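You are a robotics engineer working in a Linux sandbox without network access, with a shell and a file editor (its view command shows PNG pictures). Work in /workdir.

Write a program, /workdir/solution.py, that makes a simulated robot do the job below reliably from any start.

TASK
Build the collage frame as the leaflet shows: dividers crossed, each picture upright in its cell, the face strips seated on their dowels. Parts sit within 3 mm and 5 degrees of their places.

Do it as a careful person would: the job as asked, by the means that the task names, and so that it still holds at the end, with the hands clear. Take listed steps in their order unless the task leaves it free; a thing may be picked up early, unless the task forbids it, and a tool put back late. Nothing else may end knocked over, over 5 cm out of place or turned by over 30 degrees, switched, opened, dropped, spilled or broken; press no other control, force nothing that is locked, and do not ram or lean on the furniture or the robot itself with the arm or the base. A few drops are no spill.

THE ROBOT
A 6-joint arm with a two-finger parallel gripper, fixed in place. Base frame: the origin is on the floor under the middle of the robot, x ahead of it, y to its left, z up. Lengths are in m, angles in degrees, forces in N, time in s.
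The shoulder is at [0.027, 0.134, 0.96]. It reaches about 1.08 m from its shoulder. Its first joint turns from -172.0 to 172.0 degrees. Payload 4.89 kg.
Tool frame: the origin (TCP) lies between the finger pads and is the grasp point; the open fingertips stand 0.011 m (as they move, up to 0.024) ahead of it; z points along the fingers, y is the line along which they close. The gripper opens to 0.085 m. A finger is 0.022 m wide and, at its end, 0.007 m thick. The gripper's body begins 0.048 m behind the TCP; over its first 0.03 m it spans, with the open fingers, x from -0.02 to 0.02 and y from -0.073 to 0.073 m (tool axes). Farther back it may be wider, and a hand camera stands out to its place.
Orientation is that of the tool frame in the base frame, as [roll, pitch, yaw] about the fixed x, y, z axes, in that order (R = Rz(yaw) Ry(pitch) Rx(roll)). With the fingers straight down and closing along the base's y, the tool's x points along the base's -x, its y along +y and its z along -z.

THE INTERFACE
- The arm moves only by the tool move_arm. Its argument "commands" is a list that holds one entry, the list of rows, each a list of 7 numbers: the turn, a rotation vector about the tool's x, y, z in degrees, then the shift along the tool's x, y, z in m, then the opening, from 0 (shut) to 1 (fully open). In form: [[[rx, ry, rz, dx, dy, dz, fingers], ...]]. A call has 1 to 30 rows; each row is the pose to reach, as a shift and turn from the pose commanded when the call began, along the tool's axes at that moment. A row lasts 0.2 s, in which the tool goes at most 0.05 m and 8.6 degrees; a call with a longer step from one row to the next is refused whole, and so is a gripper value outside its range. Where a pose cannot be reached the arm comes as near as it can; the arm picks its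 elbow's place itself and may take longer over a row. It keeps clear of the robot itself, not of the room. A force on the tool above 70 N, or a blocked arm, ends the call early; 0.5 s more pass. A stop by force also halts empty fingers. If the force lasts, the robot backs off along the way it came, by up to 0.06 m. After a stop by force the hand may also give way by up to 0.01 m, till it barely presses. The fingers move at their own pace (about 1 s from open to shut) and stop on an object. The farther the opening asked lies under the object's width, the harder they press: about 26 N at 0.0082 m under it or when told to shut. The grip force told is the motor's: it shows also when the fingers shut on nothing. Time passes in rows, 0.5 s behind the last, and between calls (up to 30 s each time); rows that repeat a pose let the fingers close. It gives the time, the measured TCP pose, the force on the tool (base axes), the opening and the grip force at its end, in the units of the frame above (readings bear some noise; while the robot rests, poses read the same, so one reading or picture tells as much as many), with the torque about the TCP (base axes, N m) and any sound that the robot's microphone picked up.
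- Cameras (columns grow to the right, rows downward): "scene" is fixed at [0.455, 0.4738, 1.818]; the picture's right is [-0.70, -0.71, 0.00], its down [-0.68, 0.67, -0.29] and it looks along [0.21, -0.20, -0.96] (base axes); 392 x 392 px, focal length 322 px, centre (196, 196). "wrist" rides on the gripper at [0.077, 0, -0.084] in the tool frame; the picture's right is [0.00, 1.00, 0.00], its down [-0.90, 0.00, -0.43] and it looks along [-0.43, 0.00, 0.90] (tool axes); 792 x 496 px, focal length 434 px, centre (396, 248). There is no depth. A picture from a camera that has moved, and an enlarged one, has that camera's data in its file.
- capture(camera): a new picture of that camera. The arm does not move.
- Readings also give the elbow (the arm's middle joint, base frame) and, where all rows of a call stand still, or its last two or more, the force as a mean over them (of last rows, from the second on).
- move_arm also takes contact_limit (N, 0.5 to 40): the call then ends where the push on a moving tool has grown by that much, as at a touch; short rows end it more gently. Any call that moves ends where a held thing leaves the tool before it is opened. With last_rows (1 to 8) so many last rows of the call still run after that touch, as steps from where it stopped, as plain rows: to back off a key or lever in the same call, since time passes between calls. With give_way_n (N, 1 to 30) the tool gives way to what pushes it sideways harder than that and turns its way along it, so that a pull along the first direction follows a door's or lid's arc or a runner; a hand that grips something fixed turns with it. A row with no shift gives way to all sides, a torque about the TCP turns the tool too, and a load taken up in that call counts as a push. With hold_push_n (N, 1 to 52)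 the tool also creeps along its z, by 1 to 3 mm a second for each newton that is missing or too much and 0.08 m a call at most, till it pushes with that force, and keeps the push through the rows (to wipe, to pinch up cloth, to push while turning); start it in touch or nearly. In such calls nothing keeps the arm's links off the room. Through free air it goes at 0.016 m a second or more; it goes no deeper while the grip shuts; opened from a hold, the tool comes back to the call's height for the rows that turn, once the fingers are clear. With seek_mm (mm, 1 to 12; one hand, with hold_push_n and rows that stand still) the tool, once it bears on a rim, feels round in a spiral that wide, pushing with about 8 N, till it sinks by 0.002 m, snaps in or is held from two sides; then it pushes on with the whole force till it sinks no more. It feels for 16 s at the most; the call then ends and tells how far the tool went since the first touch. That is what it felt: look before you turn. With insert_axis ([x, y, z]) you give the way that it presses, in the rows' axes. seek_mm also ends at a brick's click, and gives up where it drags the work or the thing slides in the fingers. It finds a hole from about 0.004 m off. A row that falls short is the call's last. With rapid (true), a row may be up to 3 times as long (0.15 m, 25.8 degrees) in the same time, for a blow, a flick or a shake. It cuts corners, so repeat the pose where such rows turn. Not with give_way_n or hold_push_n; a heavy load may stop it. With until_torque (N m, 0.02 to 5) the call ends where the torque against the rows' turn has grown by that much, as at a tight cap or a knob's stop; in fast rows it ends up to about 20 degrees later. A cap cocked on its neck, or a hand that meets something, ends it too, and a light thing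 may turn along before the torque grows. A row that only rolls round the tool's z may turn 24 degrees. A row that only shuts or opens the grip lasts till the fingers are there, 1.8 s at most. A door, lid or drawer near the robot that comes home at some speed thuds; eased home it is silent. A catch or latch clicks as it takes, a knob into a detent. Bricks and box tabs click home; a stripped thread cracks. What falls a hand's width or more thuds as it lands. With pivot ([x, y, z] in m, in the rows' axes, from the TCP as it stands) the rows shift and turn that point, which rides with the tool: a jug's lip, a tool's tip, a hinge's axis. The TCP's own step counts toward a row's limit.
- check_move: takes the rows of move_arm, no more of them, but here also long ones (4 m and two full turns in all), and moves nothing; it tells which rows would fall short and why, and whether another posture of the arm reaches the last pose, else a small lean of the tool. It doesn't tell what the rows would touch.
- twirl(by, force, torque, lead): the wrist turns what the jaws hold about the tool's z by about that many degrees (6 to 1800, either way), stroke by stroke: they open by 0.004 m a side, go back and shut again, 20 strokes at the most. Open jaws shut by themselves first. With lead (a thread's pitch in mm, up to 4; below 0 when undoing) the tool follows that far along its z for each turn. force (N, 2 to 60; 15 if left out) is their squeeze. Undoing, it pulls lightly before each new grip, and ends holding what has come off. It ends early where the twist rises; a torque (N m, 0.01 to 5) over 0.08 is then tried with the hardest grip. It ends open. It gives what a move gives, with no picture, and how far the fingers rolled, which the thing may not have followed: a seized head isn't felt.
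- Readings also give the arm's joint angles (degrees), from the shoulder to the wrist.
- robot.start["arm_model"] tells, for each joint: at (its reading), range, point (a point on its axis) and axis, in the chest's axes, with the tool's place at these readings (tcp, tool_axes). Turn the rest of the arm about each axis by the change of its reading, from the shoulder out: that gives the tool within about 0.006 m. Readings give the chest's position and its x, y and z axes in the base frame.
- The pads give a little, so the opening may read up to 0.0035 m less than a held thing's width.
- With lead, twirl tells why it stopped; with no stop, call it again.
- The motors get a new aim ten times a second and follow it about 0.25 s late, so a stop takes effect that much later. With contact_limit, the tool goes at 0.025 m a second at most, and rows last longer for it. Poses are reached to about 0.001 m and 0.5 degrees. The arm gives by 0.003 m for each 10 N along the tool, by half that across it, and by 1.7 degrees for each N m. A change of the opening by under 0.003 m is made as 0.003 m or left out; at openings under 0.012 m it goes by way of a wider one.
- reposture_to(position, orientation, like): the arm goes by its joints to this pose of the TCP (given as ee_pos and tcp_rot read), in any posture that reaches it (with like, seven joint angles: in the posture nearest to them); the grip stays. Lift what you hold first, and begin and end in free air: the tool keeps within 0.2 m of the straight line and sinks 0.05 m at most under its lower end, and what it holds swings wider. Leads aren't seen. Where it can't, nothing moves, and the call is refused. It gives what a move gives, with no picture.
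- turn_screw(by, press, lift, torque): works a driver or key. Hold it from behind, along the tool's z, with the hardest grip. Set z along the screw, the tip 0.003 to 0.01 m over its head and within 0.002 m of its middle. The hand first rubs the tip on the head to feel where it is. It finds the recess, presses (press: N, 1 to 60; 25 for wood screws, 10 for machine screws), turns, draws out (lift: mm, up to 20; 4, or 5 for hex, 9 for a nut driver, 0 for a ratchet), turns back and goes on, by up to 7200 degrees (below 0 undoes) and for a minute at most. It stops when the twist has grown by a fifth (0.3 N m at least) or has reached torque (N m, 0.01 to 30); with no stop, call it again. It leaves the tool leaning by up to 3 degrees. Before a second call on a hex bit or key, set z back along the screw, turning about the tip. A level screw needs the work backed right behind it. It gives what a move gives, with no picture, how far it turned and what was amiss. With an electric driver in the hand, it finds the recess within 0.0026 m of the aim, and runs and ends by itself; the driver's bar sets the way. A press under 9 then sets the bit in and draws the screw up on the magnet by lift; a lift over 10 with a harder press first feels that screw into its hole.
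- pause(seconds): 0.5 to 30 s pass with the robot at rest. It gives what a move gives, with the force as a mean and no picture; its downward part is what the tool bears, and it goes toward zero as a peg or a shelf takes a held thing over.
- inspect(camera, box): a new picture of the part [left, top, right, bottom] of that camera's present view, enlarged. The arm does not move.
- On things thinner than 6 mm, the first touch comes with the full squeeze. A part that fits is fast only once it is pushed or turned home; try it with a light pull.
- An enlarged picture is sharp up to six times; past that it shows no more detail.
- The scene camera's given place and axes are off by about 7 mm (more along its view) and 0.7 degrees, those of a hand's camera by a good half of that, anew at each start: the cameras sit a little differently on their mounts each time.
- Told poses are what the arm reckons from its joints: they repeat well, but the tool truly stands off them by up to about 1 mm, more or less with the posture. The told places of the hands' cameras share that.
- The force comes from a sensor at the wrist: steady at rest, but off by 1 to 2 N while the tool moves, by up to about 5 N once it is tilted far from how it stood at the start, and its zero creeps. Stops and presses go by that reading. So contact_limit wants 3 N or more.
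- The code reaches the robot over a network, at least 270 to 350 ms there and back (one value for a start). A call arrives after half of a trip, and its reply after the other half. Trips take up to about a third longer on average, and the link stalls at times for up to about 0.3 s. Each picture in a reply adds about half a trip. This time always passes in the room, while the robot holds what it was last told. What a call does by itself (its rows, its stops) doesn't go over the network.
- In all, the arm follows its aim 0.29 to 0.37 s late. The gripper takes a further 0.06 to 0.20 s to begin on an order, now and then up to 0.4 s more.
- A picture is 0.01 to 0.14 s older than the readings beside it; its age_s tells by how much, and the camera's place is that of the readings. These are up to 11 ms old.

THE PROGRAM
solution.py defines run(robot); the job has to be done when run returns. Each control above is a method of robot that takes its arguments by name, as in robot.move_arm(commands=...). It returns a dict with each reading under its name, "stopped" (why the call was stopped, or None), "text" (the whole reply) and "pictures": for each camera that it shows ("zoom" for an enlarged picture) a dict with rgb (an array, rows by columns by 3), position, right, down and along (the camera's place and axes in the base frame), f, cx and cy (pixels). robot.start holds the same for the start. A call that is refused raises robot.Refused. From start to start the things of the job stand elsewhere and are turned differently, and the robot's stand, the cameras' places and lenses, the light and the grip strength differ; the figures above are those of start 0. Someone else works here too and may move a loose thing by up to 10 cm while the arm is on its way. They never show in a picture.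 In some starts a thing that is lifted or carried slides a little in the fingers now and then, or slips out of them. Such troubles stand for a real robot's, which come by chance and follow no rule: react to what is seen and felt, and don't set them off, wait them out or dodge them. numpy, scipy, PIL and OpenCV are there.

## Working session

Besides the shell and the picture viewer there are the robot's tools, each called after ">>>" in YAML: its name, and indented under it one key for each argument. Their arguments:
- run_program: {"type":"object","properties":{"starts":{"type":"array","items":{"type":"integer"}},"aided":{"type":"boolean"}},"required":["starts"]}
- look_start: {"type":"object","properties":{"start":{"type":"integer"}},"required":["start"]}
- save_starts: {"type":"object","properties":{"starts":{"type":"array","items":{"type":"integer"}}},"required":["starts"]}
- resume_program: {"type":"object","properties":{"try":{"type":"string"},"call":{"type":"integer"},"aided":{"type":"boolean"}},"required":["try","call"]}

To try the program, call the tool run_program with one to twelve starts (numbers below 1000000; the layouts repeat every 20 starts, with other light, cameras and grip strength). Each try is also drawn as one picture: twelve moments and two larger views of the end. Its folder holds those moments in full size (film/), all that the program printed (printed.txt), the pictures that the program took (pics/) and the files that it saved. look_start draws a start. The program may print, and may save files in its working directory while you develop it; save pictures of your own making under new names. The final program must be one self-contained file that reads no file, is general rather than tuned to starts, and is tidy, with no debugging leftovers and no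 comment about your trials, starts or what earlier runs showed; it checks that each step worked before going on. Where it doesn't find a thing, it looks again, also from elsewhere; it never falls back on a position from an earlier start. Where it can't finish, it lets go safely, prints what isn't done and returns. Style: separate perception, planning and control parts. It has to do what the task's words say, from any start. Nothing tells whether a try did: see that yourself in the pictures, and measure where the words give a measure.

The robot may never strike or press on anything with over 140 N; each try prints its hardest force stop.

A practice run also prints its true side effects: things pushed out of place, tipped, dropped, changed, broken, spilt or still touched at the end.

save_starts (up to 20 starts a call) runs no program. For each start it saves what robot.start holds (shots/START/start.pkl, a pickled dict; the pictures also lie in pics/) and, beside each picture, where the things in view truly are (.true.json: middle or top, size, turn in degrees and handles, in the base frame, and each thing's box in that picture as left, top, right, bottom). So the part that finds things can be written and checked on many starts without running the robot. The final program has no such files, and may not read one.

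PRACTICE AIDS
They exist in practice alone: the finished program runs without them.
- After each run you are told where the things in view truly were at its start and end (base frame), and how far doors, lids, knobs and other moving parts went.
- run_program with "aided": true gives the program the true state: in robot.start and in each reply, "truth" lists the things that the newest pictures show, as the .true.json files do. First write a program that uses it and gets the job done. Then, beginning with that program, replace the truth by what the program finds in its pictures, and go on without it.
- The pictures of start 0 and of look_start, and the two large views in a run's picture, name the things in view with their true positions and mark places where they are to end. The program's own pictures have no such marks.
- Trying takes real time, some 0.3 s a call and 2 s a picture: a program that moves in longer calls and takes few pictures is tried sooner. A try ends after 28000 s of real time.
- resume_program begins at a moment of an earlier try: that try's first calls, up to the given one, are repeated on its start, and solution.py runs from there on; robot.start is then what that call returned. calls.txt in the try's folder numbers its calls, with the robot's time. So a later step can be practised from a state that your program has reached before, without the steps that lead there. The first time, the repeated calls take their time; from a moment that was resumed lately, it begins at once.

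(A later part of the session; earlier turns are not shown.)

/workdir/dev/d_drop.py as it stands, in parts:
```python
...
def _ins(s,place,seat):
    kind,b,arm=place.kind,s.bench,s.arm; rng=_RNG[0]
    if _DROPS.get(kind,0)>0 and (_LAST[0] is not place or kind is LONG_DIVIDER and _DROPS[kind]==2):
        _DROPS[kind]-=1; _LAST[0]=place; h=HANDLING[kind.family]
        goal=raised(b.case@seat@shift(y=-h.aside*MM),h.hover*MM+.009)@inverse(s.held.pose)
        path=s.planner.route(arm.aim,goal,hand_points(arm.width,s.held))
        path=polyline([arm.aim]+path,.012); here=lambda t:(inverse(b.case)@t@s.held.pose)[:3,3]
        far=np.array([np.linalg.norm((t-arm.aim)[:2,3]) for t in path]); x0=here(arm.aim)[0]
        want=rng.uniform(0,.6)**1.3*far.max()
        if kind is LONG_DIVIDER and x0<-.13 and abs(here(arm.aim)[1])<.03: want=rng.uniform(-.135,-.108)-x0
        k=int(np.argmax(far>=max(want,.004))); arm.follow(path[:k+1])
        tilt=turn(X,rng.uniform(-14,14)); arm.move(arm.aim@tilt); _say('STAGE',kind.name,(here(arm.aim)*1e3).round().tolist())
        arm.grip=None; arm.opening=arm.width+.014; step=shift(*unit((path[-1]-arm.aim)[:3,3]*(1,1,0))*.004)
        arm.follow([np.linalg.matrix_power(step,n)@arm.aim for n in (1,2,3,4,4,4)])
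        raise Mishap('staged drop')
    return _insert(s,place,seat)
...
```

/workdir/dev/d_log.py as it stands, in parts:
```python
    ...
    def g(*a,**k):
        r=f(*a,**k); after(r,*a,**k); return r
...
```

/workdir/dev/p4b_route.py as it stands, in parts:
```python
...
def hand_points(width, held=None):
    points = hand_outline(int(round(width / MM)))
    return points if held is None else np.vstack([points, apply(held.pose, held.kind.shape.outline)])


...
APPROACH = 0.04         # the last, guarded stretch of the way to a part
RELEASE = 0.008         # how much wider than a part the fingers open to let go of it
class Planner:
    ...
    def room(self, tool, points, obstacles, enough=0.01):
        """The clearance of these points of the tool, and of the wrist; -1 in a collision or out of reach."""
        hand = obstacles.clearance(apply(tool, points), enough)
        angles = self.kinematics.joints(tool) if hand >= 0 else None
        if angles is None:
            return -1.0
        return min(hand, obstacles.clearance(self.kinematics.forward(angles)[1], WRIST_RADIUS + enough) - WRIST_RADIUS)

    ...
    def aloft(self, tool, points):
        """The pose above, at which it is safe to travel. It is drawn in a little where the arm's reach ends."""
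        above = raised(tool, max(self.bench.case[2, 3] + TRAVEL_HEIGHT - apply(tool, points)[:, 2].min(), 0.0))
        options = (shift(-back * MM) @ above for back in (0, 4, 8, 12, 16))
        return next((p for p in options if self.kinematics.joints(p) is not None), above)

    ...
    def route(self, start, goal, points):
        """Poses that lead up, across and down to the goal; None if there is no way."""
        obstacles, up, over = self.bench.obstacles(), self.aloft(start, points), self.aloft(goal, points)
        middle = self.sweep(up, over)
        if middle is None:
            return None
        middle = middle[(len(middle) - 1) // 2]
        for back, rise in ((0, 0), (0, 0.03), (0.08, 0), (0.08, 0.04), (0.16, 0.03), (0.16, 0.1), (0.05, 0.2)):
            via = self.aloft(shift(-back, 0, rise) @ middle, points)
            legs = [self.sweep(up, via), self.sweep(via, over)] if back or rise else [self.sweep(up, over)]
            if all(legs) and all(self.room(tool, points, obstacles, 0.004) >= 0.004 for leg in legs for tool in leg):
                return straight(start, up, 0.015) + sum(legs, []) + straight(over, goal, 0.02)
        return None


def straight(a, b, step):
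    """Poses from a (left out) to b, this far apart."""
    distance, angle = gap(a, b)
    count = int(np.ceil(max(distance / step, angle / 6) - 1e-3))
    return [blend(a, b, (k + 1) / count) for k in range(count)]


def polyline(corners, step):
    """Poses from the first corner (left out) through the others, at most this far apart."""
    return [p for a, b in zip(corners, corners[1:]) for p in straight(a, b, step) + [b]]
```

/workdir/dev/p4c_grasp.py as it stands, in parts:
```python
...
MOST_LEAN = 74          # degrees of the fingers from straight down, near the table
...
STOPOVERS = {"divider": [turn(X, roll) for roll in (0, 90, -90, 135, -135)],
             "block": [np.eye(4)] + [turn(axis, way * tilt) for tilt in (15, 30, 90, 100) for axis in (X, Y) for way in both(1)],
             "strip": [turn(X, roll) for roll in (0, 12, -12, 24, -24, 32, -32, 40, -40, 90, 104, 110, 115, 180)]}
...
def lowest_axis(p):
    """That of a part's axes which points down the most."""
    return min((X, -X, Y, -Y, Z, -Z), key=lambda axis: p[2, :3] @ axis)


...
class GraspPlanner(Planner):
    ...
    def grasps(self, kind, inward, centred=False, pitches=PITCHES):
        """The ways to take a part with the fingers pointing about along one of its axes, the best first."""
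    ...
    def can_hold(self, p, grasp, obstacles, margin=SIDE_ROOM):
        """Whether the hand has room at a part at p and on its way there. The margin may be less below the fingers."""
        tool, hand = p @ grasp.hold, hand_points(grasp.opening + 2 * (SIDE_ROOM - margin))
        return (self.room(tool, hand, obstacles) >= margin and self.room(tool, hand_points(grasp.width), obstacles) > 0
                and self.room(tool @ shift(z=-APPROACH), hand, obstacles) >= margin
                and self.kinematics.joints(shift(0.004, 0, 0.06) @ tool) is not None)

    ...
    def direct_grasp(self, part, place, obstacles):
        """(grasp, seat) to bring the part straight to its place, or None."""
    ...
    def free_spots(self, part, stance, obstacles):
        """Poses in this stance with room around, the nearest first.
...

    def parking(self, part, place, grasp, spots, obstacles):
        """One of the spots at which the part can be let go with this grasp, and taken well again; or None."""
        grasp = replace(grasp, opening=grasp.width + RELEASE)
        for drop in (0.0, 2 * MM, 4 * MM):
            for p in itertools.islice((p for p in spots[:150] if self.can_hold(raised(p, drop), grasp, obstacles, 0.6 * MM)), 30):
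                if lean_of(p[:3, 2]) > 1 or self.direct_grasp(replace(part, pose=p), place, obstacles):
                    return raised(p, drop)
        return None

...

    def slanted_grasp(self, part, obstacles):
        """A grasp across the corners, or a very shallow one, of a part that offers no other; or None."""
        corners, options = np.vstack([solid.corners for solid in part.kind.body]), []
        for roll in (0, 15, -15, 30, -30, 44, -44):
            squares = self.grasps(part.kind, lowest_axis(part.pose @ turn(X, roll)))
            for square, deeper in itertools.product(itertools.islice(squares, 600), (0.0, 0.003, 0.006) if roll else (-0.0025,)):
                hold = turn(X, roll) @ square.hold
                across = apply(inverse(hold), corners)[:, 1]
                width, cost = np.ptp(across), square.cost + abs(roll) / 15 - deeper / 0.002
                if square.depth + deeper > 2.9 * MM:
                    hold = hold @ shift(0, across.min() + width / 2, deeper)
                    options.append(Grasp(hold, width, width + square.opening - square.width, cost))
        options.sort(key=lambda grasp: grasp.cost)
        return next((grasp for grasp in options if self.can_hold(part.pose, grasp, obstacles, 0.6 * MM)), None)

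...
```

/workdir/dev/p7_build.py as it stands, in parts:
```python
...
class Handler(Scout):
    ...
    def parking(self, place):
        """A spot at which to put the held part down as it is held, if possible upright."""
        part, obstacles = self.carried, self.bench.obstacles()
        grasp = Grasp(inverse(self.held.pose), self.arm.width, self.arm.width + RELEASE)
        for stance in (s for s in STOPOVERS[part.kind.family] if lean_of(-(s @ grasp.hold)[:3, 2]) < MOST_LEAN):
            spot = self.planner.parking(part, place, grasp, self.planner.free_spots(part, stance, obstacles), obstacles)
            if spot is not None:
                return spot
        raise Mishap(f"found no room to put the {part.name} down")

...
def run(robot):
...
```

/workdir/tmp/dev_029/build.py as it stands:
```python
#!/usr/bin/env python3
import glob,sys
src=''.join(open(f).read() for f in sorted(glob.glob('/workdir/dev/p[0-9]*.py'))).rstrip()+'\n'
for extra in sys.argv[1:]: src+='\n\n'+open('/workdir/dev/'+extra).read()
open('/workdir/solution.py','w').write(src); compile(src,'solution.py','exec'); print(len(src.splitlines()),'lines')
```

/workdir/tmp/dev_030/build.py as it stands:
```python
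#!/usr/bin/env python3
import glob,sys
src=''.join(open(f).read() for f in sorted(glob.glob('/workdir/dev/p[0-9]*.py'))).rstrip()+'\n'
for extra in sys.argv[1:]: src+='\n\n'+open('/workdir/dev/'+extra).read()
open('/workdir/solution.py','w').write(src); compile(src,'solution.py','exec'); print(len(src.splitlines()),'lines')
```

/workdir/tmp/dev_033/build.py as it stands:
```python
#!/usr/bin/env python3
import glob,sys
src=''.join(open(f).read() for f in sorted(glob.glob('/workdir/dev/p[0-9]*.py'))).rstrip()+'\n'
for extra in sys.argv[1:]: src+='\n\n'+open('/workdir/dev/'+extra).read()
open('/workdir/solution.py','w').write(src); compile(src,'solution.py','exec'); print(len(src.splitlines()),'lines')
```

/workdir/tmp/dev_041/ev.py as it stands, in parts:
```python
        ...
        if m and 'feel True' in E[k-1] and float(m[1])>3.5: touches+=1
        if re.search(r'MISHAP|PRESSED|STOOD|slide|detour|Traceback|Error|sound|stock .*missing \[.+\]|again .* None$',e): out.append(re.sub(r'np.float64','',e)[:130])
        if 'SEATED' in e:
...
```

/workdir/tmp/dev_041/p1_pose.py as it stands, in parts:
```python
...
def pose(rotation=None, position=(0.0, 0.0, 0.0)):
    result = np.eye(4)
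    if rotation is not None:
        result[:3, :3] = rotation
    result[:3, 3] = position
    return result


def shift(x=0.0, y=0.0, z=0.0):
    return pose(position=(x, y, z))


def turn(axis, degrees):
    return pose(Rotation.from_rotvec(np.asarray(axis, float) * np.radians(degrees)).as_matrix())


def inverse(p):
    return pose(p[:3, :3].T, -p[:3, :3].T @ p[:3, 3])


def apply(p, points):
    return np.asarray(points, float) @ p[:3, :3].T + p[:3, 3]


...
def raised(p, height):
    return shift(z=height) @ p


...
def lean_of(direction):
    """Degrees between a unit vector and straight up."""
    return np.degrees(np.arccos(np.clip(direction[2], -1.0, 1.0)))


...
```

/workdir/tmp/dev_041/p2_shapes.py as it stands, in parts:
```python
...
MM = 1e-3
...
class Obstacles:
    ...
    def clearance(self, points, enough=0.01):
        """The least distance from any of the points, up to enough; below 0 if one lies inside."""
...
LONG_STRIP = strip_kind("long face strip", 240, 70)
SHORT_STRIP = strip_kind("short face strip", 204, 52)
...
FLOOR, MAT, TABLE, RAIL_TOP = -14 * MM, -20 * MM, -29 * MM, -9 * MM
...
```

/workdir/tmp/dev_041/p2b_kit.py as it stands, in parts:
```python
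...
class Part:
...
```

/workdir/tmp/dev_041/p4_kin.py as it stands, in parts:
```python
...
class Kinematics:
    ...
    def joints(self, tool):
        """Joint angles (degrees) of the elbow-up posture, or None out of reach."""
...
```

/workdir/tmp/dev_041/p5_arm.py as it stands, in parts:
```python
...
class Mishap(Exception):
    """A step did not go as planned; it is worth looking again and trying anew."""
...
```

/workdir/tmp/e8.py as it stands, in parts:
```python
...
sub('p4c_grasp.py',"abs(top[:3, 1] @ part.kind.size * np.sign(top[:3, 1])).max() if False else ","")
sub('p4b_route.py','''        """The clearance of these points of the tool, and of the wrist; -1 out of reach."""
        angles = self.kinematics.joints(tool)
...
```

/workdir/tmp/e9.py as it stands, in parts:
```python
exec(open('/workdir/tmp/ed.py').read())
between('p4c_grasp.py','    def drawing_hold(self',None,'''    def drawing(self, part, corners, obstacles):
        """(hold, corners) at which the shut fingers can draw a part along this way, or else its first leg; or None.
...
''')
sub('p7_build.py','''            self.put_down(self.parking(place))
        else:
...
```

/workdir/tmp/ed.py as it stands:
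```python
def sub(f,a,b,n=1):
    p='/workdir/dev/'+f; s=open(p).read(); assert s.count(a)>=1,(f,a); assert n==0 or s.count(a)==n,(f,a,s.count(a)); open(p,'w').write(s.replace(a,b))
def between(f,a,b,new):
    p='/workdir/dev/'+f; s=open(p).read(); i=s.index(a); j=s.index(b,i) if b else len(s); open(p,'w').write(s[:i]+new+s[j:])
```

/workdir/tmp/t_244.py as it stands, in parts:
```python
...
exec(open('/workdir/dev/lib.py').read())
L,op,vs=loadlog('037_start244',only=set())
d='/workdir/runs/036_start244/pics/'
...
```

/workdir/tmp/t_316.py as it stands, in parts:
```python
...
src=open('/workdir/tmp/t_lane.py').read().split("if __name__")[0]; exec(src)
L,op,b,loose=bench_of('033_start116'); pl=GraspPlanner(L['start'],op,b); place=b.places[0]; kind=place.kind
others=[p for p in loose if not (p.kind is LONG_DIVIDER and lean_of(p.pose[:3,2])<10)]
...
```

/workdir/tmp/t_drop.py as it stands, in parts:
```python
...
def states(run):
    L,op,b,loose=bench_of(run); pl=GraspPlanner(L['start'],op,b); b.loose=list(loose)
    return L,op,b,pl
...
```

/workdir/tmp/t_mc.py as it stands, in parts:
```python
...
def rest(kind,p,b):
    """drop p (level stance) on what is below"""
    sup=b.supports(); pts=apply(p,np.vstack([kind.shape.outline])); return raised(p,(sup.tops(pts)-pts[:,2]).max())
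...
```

View /workdir/tmp/m324.png

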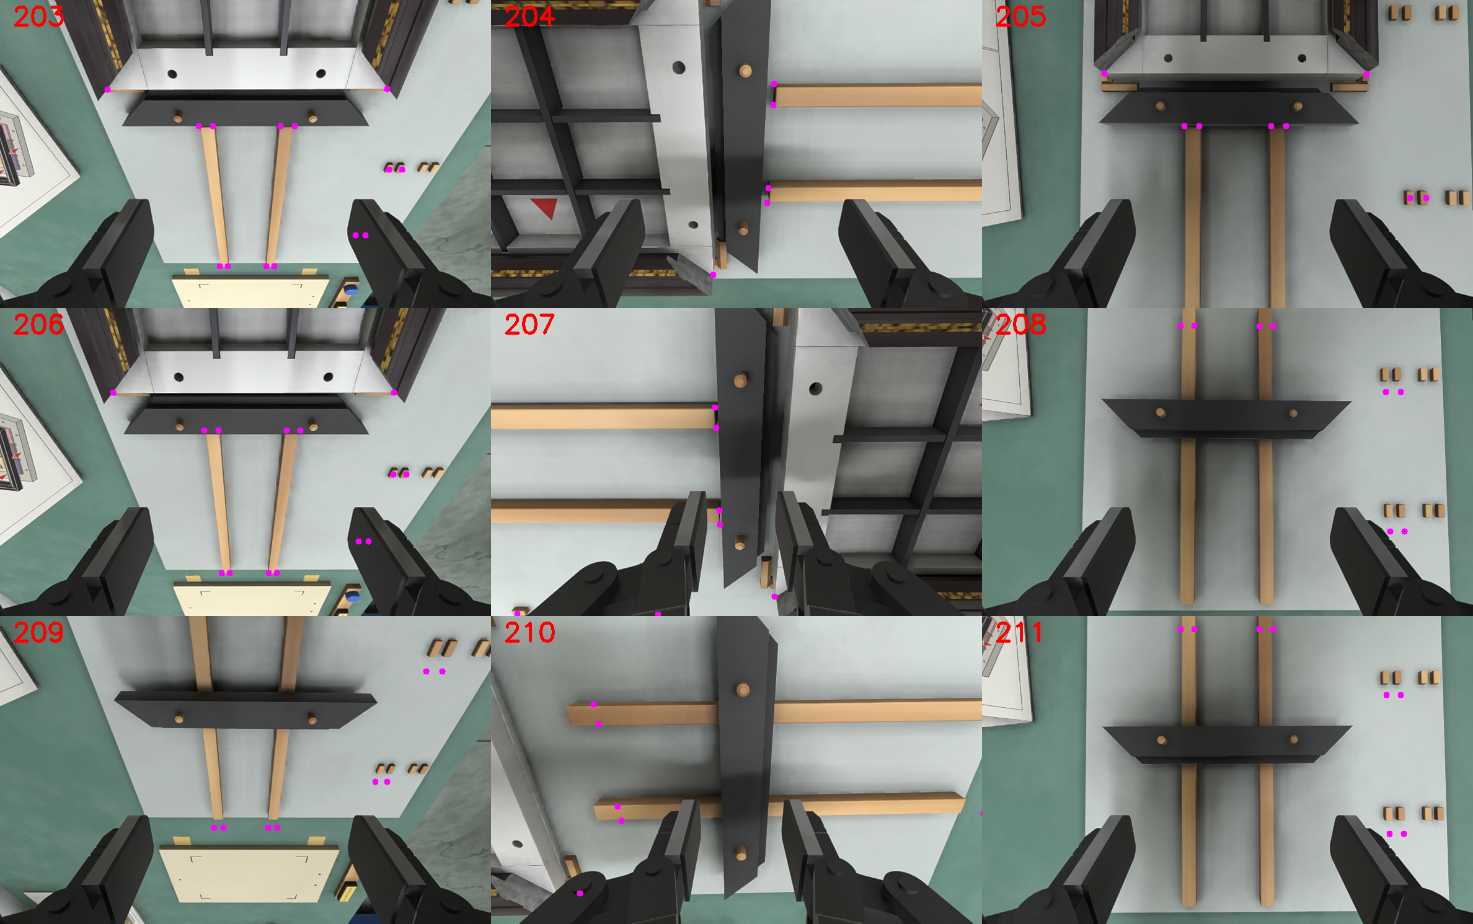

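```bash
cd /workdir && cat > tmp/e10.py <<'E'
exec(open('/workdir/tmp/ed.py').read())
sub('p4c_grasp.py','''                and self.room(tool @ shift(z=-APPROACH), hand, obstacles) >= margin
''','''                and all(self.room(tool @ shift(z=-APPROACH * k / 4), hand, obstacles) >= margin for k in (4, 3, 2, 1))
''')
between('p4c_grasp.py','    def parking(self','    def slanted_grasp','''    def parking(self, part, place, grasps, stance, obstacles):
        """(grasp, spot): one of these grasps, and a spot in this stance to let the part go and take it well again; or None.

        A strip that is to topple onto its side falls on its back instead if it is let go from too high."""
        spots = self.free_spots(part, stance, obstacles)[:150] if grasps else []
        toppling = part.kind.family == "strip" and 95 < lean_of(stance[:3, 2]) < 130
        good = lru_cache(None)(lambda k: lean_of(stance[:3, 2]) > 1 or self.direct_grasp(replace(part, pose=spots[k]), place, obstacles))
        for drop, grasp in itertools.product((0, 1, 2) if toppling else (0, 2, 4), grasps):
            open_hand = replace(grasp, opening=grasp.width + RELEASE)
            roomy = (k for k, p in enumerate(spots) if self.can_hold(raised(p, drop * MM), open_hand, obstacles, 0.6 * MM))
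            for k in filter(good, itertools.islice(roomy, 30)):
                return grasp, raised(spots[k], drop * MM)
        return None

    def detour(self, part, place, obstacles):
        """(grasp, spot) to put the part down in a better stance or where there is more room; or None."""
        kind = part.kind
        options = list(self.grasps(kind, lowest_axis(part.pose)))
        possible = lru_cache(None)(lambda k: self.can_hold(part.pose, options[k], obstacles, 0.6 * MM))
        for stance in (s for s in STOPOVERS[kind.family] if lean_of(s[:3, 2]) < lean_of(part.pose[:3, 2]) + 20):
            lowest = apply(stance, kind.shape.corners)[:, 2].min() - (0.016 if kind.family == "strip" else 0.003)
            clear = (g for k, g in enumerate(options) if lean_of(-(stance @ g.hold)[:3, 2]) < MOST_LEAN
                     and apply(stance @ g.hold, hand_points(g.width))[:, 2].min() > lowest and possible(k))
            if plan := self.parking(part, place, list(itertools.islice(clear, 0, 84, 3)), stance, obstacles):
                return plan
        return None

''')
sub('p7_build.py','''            spot = self.planner.parking(part, place, grasp, self.planner.free_spots(part, stance, obstacles), obstacles)
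            if spot is not None:
                return spot
''','''            if plan := self.planner.parking(part, place, [grasp], stance, obstacles):
                return plan[1]
''')
sub('p4b_route.py','''        """Poses that lead up, across and down to the goal; None if there is no way."""
        obstacles, up, over = self.bench.obstacles(), self.aloft(start, points), self.aloft(goal, points)
        middle''','''        """Poses that lead up, out of a tight spot, across and down to the goal; None if there is no way."""
        obstacles, above, over = self.bench.obstacles(), self.aloft(start, points), self.aloft(goal, points)
        escapes = (shift(-back, 0, min(back, 0.02)) @ above for back in (0, 0.02, 0.05, 0.09))
        up = next((p for p in escapes if self.room(p, points, obstacles, 0.004) >= 0.004), above)
        middle''')
sub('p4b_route.py',"return straight(start, up, 0.015) + sum(legs, [])","return straight(start, above, 0.015) + straight(above, up, 0.015) + sum(legs, [])")
sub('d_drop.py',"        path=polyline(","        if path is None: raise Mishap('hook: no route')\n        path=polyline(")
E
cp -r dev tmp/dev_042; python3 tmp/e10.py; cat > tmp/t_turn.py <<'E'
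exec(open('/workdir/tmp/t_drop.py').read().split("if __name__")[0])
def roll(p): return round(np.degrees(np.arctan2(p[2,1],p[2,2])))
def f(run):
    L,op,b,pl=states(run); out=[]
    for k in (14,16):
        for j,q in enumerate(b.places): q.filled=j<k
        place=b.places[k]; kind=place.kind
        others=[Part(SHORT_STRIP,b.case@shift(0,y*MM,0)) for y in (256,324)] if k==14 else []
        for r,y,h in ((180,200,0),(180,388,170),(90,200,0),(90,388,180)):
            b.loose=others; part=Part(kind,rest(kind,b.case@shift(0,y*MM)@turn(Z,h)@turn(X,r),b)); b.loose=others+[part]; t=time.time()
            d=pl.detour(part,place,b.obstacles(part))
            if d: 
                c=inverse(b.case)@d[1]; z0=RAIL_TOP-apply(pose(c[:3,:3]),np.vstack([s.corners for s in kind.body]))[:,2].min()
                out.append(f'{r}>{roll(c)}/d{(c[2,3]-z0)*1e3:.0f}/c{d[0].cost:.0f}/y{c[1,3]*1e3:.0f}/{time.time()-t:.0f}s')
            else: out.append(f'{r}>None')
    return run[-3:]+' '+'  '.join(out)
for r in Pool(2).imap(f,open('/workdir/tmp/R.txt').read().split()+['031_start83','031_start65']): print(r,flush=True)
E
OMP_NUM_THREADS=1 timeout 570 python3 tmp/t_turn.py
```

```text
116 180>180/d0/c0/y200/2s  180>180/d0/c0/y380/2s  90>40/d-0/c0/y200/2s  90>40/d-0/c0/y212/2s  180>115/d0/c3/y272/2s  180>180/d0/c0/y380/4s  90>24/d2/c3/y272/1s  90>32/d-0/c0/y380/2s
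244 180>180/d-0/c0/y200/2s  180>180/d0/c0/y380/2s  90>40/d0/c0/y200/2s  90>40/d0/c0/y212/2s  180>115/d-0/c3/y272/2s  180>115/d-0/c3/y380/2s  90>24/d2/c3/y272/1s  90>24/d4/c3/y368/2s
t60 180>180/d0/c0/y200/2s  180>180/d0/c0/y380/2s  90>40/d-0/c0/y200/1s  90>40/d-0/c0/y212/2s  180>115/d0/c3/y272/2s  180>180/d0/c0/y380/4s  90>24/d2/c3/y272/1s  90>32/d-0/c0/y380/2s
t71 180>180/d0/c0/y200/2s  180>180/d0/c0/y380/2s  90>40/d0/c0/y200/1s  90>40/d-0/c0/y212/1s  180>115/d-0/c3/y272/2s  180>180/d0/c0/y380/4s  90>24/d2/c3/y272/1s  90>32/d-0/c0/y380/2s
t73 180>180/d0/c0/y200/2s  180>180/d0/c0/y380/2s  90>40/d-0/c0/y200/1s  90>40/d0/c0/y212/2s  180>115/d0/c0/y272/2s  180>115/d-0/c0/y296/2s  90>24/d2/c3/y272/1s  90>24/d2/c3/y272/1s
108 180>180/d-0/c0/y200/2s  180>180/d-0/c0/y380/2s  90>40/d-0/c0/y200/2s  90>40/d-0/c0/y212/2s  180>115/d-0/c0/y272/2s  180>115/d-0/c0/y344/2s  90>24/d-0/c3/y272/1s  90>24/d-0/c2/y320/0s
t61 180>180/d0/c0/y200/2s  180>180/d0/c4/y380/2s  90>40/d0/c0/y200/2s  90>40/d-0/c4/y212/2s  180>115/d-0/c3/y356/2s  180>180/d0/c4/y380/2s  90>24/d-0/c3/y272/0s  90>40/d-0/c4/y380/3s
112 180>180/d0/c0/y200/2s  180>180/d0/c0/y380/2s  90>40/d0/c0/y200/2s  90>40/d-0/c0/y212/1s  180>115/d-0/c0/y272/2s  180>115/d0/c0/y284/2s  90>24/d2/c0/y200/1s  90>24/d2/c0/y200/1s
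t83 180>115/d-0/c3/y356/1s  180>115/d-0/c3/y368/1s  90>24/d-0/c3/y356/0s  90>24/d-0/c3/y368/0s  180>115/d-0/c0/y200/2s  180>115/d-0/c0/y380/2s  90>24/d-0/c2/y200/0s  90>24/d-0/c2/y320/0s
t65 180>180/d0/c0/y200/2s  180>180/d0/c2/y380/2s  90>40/d-0/c0/y200/1s  90>40/d0/c2/y212/2s  180>115/d0/c3/y272/2s  180>180/d0/c2/y380/4s  90>24/d2/c3/y272/1s  90>32/d0/c2/y272/2s
```

```bash
cd /workdir && grep -E "STAGE|MISHAP|slide|clear|slanted|PICK|SEATED|PUT|STOOD|again long f|held" runs/042_start336/events.txt | sed 's/np.float64//g' | cut -c1-200 | awk '/STAGE long face/{n++} n>=2' | head -40
```

```text
[746 1741s] STAGE long face strip [21.0, 239.0, 66.0]
[747 1743s] MISHAP staged drop
[759 1765s]  again long face strip [184, 181, 182, 183] ('long face strip', 0.88, [-8.38, 143.23, -3.75, 41.17, 0.93, 0.75], 'TRUE d[-1.5, 3.6, -3.6] dyaw 0.1 tilt 41/41.1')
[764 1789s]  again long face strip [185, 186] ('long face strip', 1.01, [-8.85, 143.73, -3.72, 40.46, 0.4, 0.93], 'TRUE d[-1.0, 3.1, -3.6] dyaw 0.1 tilt 41/40.4')
[764 1789s]  slide None
[764 1789s]  slanted 3.0
[764 1789s] PICK long face strip cost 3.0 open 40 [0.0, 19.01, 12.05, 0.0, 90.0, 155.88]
[775 1827s]  PUT [0.0, 380.0, 2.0, 0.0, 0.0, 180.0]
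[780 1840s]  again long face strip [188, 189] None
[792 1891s]  again long face strip [194, 195] ('long face strip', 0.86, [94.75, 386.74, -9.84, 164.81, -68.18, -1.41], 'TRUE d[-1.4, 0.9, 2.8] dyaw 0.0 tilt 180/178.2')
[792 1891s]  slide None
[792 1891s]  slanted -2.0
[792 1891s] PICK long face strip cost -2.0 open 45 [0.0, 4.77, -20.69, 0.0, 178.46, 23.49]
[802 1921s]  PUT [0.0, 380.0, 8.76, 0.0, 141.84, 110.82]
[807 1934s]  again long face strip [197, 198] None
[819 1978s]  again long face strip [203, 204] ('long face strip', 0.98, [-1.39, 455.41, -19.75, 5.06, -179.84, 0.39], 'TRUE d[-0.9, 1.5, 3.3] dyaw -0.2 tilt 180/179.7')
[819 1978s] PICK long face strip cost 2.1 open 38 [11.37, -3.0, -26.98, 0.0, 172.0, 0.0]
[825 1996s]    stopped: stopped in row 6: the held thing left the tool; th [-1.1, 0.3, -0.7]
[825 1996s] MISHAP the part slipped out of the fingers
[842 2034s]  again long face strip [210, 211] ('long face strip', 1.03, [-57.68, 365.99, 8.48, -12.43, -0.11, 175.32], 'TRUE d[-0.3, 0.7, -4.9] dyaw 0.3 tilt 8/8.2')
[842 2034s] PICK long face strip cost 0.0 open 44 [34.95, 0.0, 20.29, 0.0, 0.0, 180.0]
[850 2051s]   held v213 q0.71 [0.39, -0.09, -0.13, 0.01, -0.68, -0.01] w30.0 at [-57.83, 365.45, 33.58] TRUE d[-0.1, 1.3, -6.0] dyaw 0.6 tilt 9/8.5
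[852 2056s]   held v214 q0.75 [0.55, 0.08, -0.58, -0.05, -0.9, -0.01] w30.0 at [-119.31, -0.66, 40.8] TRUE d[-0.6, 0.4, -7.2] dyaw -0.0 tilt 2/0.9
[865 2091s] SEATED long face strip
[882 2130s]  slide None
[882 2130s]  slanted 0.5
[882 2130s] PICK short face strip cost 0.5 open 44 [16.95, 7.48, 15.65, 0.0, 46.59, 173.87]
[893 2161s]  PUT [0.0, 332.0, -0.0, 0.0, 0.0, 180.0]
[898 2173s] PICK short face strip cost 0.0 open 44 [16.95, 0.0, 20.29, 0.0, 0.0, 180.0]
[905 2188s]   held v229 q0.68 [-0.44, 0.01, -0.31, -0.06, 0.23, 0.02] w30.0 at [1.12, 331.55, 25.59] TRUE d[-1.4, 0.2, -5.6] dyaw 0.1 tilt 0/2.4
[907 2192s]   held v230 q0.72 [0.01, 0.02, -0.12, -0.01, -0.02, 0.02] w30.0 at [-0.33, 138.11, 39.48] TRUE d[-1.0, 0.7, -5.4] dyaw 0.0 tilt 2/0.3
[917 2218s] SEATED short face strip
[922 2227s]  again long face strip [233, 234] ('long face strip', 0.74, [0.89, 445.57, -19.13, -0.33, -179.91, 0.54], 'TRUE d[-0.7, 1.0, 2.9] dyaw 0.0 tilt 180/179.7')
[922 2227s] PICK long face strip cost 1.6 open 38 [3.37, -3.0, -26.98, 0.0, 172.0, 0.0]
[929 2249s]    stopped: stopped in row 7: the held thing left the tool; th [-0.7, 0.5, 0.6]
[929 2249s] MISHAP the part slipped out of the fingers
[976 2362s]  again long face strip [255, 256] ('long face strip', 0.89, [0.81, 344.46, 6.58, 4.16, 126.9, 124.29], 'TRUE d[-1.1, -3.6, -0.5] dyaw 0.4 tilt 90/91.2')
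[976 2362s] PICK long face strip cost 1.6 open 32 [-3.41, 19.24, 0.0, 8.61, -123.13, -123.13]
[986 2389s]  PUT [0.0, 344.0, 7.12, 0.0, 37.42, 176.07]
[991 2402s]  again long face strip [258, 259] None
```

```bash
cd /workdir && cat > tmp/x.py <<'E'
exec(open('/workdir/tmp/t_drop.py').read().split("if __name__")[0])
from collections import Counter
def f(run):
    L,op,b,pl=states(run); out=[]
    for j,q in enumerate(b.places): q.filled=j<16
    b.loose=[]; ob=b.obstacles(); kind=LONG_STRIP; body=np.vstack([s.corners for s in kind.body])
    for r in (104,110,115):
        st=turn(X,r); lowest=apply(st,kind.shape.corners)[:,2].min()-.016
        G=[g for g in pl.grasps(kind,Z) if g.depth<5*MM and g.opening-g.width>13*MM and lean_of(-(st@g.hold)[:3,2])<MOST_LEAN+3 and apply(st@g.hold,hand_points(g.width))[:,2].min()>lowest]
        st=raised(st,-apply(st,body)[:,2].min()); ok=Counter(); why=Counter()
        for g in G[::2]+G[1::6]:
          for way in (0,180,12,-12,192,168):
            for y in (200,236,272,308,344,380):
                p=b.case@shift(0,y*MM,RAIL_TOP)@turn(Z,way)@st; t=p@g.hold; oh=replace(g,opening=g.width+RELEASE)
                if pl.can_hold(p,oh,ob,.6*MM): ok[way]+=1
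                elif way in(0,180):
                    a=pl.kinematics.joints(t)
                    why[(way,'hand' if ob.clearance(apply(t,hand_points(oh.opening+1.8*MM)))<.6*MM else 'reach' if a is None else 'wrist' if pl.room(t,hand_points(oh.opening),ob)<.6*MM else 'way')]+=1
        out.append(f'  {r}: {len(G)} ok {dict(ok)} why {dict(why)}')
    return run+str(b.case[:2,3].round(3))+'\n'+'\n'.join(out)
for r in Pool(2).imap(f,['033_start116','037_start244','031_start61','031_start83']): print(r,flush=True)
E
OMP_NUM_THREADS=1 timeout 570 python3 tmp/x.py
```

```text
033_start116[0.715 0.218]
  104: 0 ok {} why {}
  110: 126 ok {} why {(0, 'hand'): 504, (180, 'hand'): 504}
  115: 336 ok {192: 40, 180: 35, 12: 23, 0: 4} why {(0, 'reach'): 233, (180, 'hand'): 1198, (180, 'wrist'): 102, (0, 'hand'): 1102, (0, 'way'): 5, (180, 'way'): 5, (180, 'reach'): 4}
037_start244[0.665 0.219]
  104: 0 ok {} why {}
  110: 126 ok {} why {(0, 'hand'): 504, (180, 'hand'): 504}
  115: 336 ok {192: 48, 180: 31, 12: 35, 0: 9} why {(0, 'reach'): 219, (180, 'hand'): 1192, (180, 'wrist'): 110, (0, 'hand'): 1102, (0, 'way'): 14, (180, 'way'): 7, (180, 'reach'): 4}
031_start61[0.815 0.217]
  104: 0 ok {} why {}
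  110: 126 ok {} why {(0, 'hand'): 504, (180, 'hand'): 504}
  115: 336 ok {192: 17, 180: 32, 12: 6} why {(0, 'reach'): 242, (180, 'hand'): 1197, (180, 'wrist'): 97, (0, 'hand'): 1102, (180, 'reach'): 13, (180, 'way'): 5}
031_start83[0.615 0.068]
  104: 0 ok {} why {}
  110: 126 ok {} why {(0, 'hand'): 504, (180, 'hand'): 504}
  115: 336 ok {0: 151, 180: 93, 12: 143, 192: 71, -12: 61, 168: 51} why {(0, 'way'): 38, (0, 'reach'): 53, (180, 'hand'): 1192, (0, 'hand'): 1102, (180, 'reach'): 23, (180, 'wrist'): 19, (180, 'way'): 17}
```

```bash
cd /workdir && ls dev tmp | head -120 && wc -l dev/*.py && cat tmp/t_turn.py
```

```text
dev:
ba0.py
build.py
cal0.npy
collect.py
d_collect.py
d_drop.py
d_exp.py
d_lane.py
d_log.py
d_res244.py
ev.py
faces.pkl
fitprof.py
lib.py
mini.py
mont.py
p0_head.py
p1_pose.py
p2_shapes.py
p2b_kit.py
p3a_view.py
p3b_fit.py
p3c_find.py
p3d_track.py
p4_kin.py
p4b_route.py
p4c_grasp.py
p5_arm.py
p6_job.py
p7_build.py
rect.py
t_find.py
t_held.py
t_plan.py
tmp_arm.py

tmp:
R.txt
a.png
a.py
a244.png
b244.png
bench0.pkl
bench1.pkl
bench10.pkl
bench11.pkl
bench12.pkl
bench13.pkl
bench15.pkl
bench16.pkl
bench18.pkl
bench19.pkl
bench2.pkl
bench3.pkl
bench5.pkl
bench7.pkl
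bench_030_start60.pkl
bench_030_start73.pkl
bench_031_start61.pkl
bench_031_start65.pkl
bench_031_start71.pkl
bench_031_start83.pkl
bench_033_start108.pkl
bench_033_start112.pkl
bench_033_start116.pkl
bench_037_start244.pkl
c244.png
dev_021
dev_026
dev_029
dev_030
dev_033
dev_034
dev_041
dev_042
drops_030_start60.pkl
drops_030_start73.pkl
drops_031_start61.pkl
drops_031_start71.pkl
drops_033_start108.pkl
drops_033_start112.pkl
drops_033_start116.pkl
drops_037_start244.pkl
drops_old
e1.py
e10.py
e2.py
e3.py
e4.py
e5.py
e6.py
e7.py
e8.py
e9.py
ed.py
ends_034_035.png
find_new.txt
gen.txt
last_034_035.png
lib_old.py
m316.png
m324.png
o1
o1.txt
o2
p1.txt
p2.txt
p3c_old.py
sol_026.py
solution_final_a.py
solution_final_b.py
solve_block.txt
solve_div.txt
solve_strip.txt
solved_divider.pkl
solved_strip.pkl
stat_seat.py
t35.py
t38.py
    41 dev/ba0.py
     5 dev/build.py
   193 dev/collect.py
     9 dev/d_collect.py
    28 dev/d_drop.py
    13 dev/d_exp.py
    17 dev/d_lane.py
    71 dev/d_log.py
     4 dev/d_res244.py
    13 dev/ev.py
    52 dev/fitprof.py
    42 dev/lib.py
    19 dev/mini.py
    11 dev/mont.py
    22 dev/p0_head.py
    76 dev/p1_pose.py
   227 dev/p2_shapes.py
   141 dev/p2b_kit.py
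   205 dev/p3a_view.py
   158 dev/p3b_fit.py
   289 dev/p3c_find.py
    92 dev/p3d_track.py
    64 dev/p4_kin.py
    89 dev/p4b_route.py
   295 dev/p4c_grasp.py
    87 dev/p5_arm.py
   126 dev/p6_job.py
   309 dev/p7_build.py
    24 dev/rect.py
    28 dev/t_find.py
    13 dev/t_held.py
    31 dev/t_plan.py
    25 dev/tmp_arm.py
  2819 total
exec(open('/workdir/tmp/t_drop.py').read().split("if __name__")[0])
def roll(p): return round(np.degrees(np.arctan2(p[2,1],p[2,2])))
def f(run):
    L,op,b,pl=states(run); out=[]
    for k in (14,16):
        for j,q in enumerate(b.places): q.filled=j<k
        place=b.places[k]; kind=place.kind
        others=[Part(SHORT_STRIP,b.case@shift(0,y*MM,0)) for y in (256,324)] if k==14 else []
        for r,y,h in ((180,200,0),(180,388,170),(90,200,0),(90,388,180)):
            b.loose=others; part=Part(kind,rest(kind,b.case@shift(0,y*MM)@turn(Z,h)@turn(X,r),b)); b.loose=others+[part]; t=time.time()
            d=pl.detour(part,place,b.obstacles(part))
            if d: 
                c=inverse(b.case)@d[1]; z0=RAIL_TOP-apply(pose(c[:3,:3]),np.vstack([s.corners for s in kind.body]))[:,2].min()
                out.append(f'{r}>{roll(c)}/d{(c[2,3]-z0)*1e3:.0f}/c{d[0].cost:.0f}/y{c[1,3]*1e3:.0f}/{time.time()-t:.0f}s')
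            else: out.append(f'{r}>None')
    return run[-3:]+' '+'  '.join(out)
for r in Pool(2).imap(f,open('/workdir/tmp/R.txt').read().split()+['031_start83','031_start65']): print(r,flush=True)
```

```bash
cd /workdir; cat tmp/ed.py; cat dev/build.py
```

```text
def sub(f,a,b,n=1):
    p='/workdir/dev/'+f; s=open(p).read(); assert s.count(a)>=1,(f,a); assert n==0 or s.count(a)==n,(f,a,s.count(a)); open(p,'w').write(s.replace(a,b))
def between(f,a,b,new):
    p='/workdir/dev/'+f; s=open(p).read(); i=s.index(a); j=s.index(b,i) if b else len(s); open(p,'w').write(s[:i]+new+s[j:])
#!/usr/bin/env python3
import glob,sys
src='\n\n\n'.join(open(f).read().strip() for f in sorted(glob.glob('/workdir/dev/p[0-9]*.py')))+'\n'
for extra in sys.argv[1:]: src+='\n\n'+open('/workdir/dev/'+extra).read()
open('/workdir/solution.py','w').write(src); compile(src,'solution.py','exec'); print(len(src.splitlines()),'lines')
```

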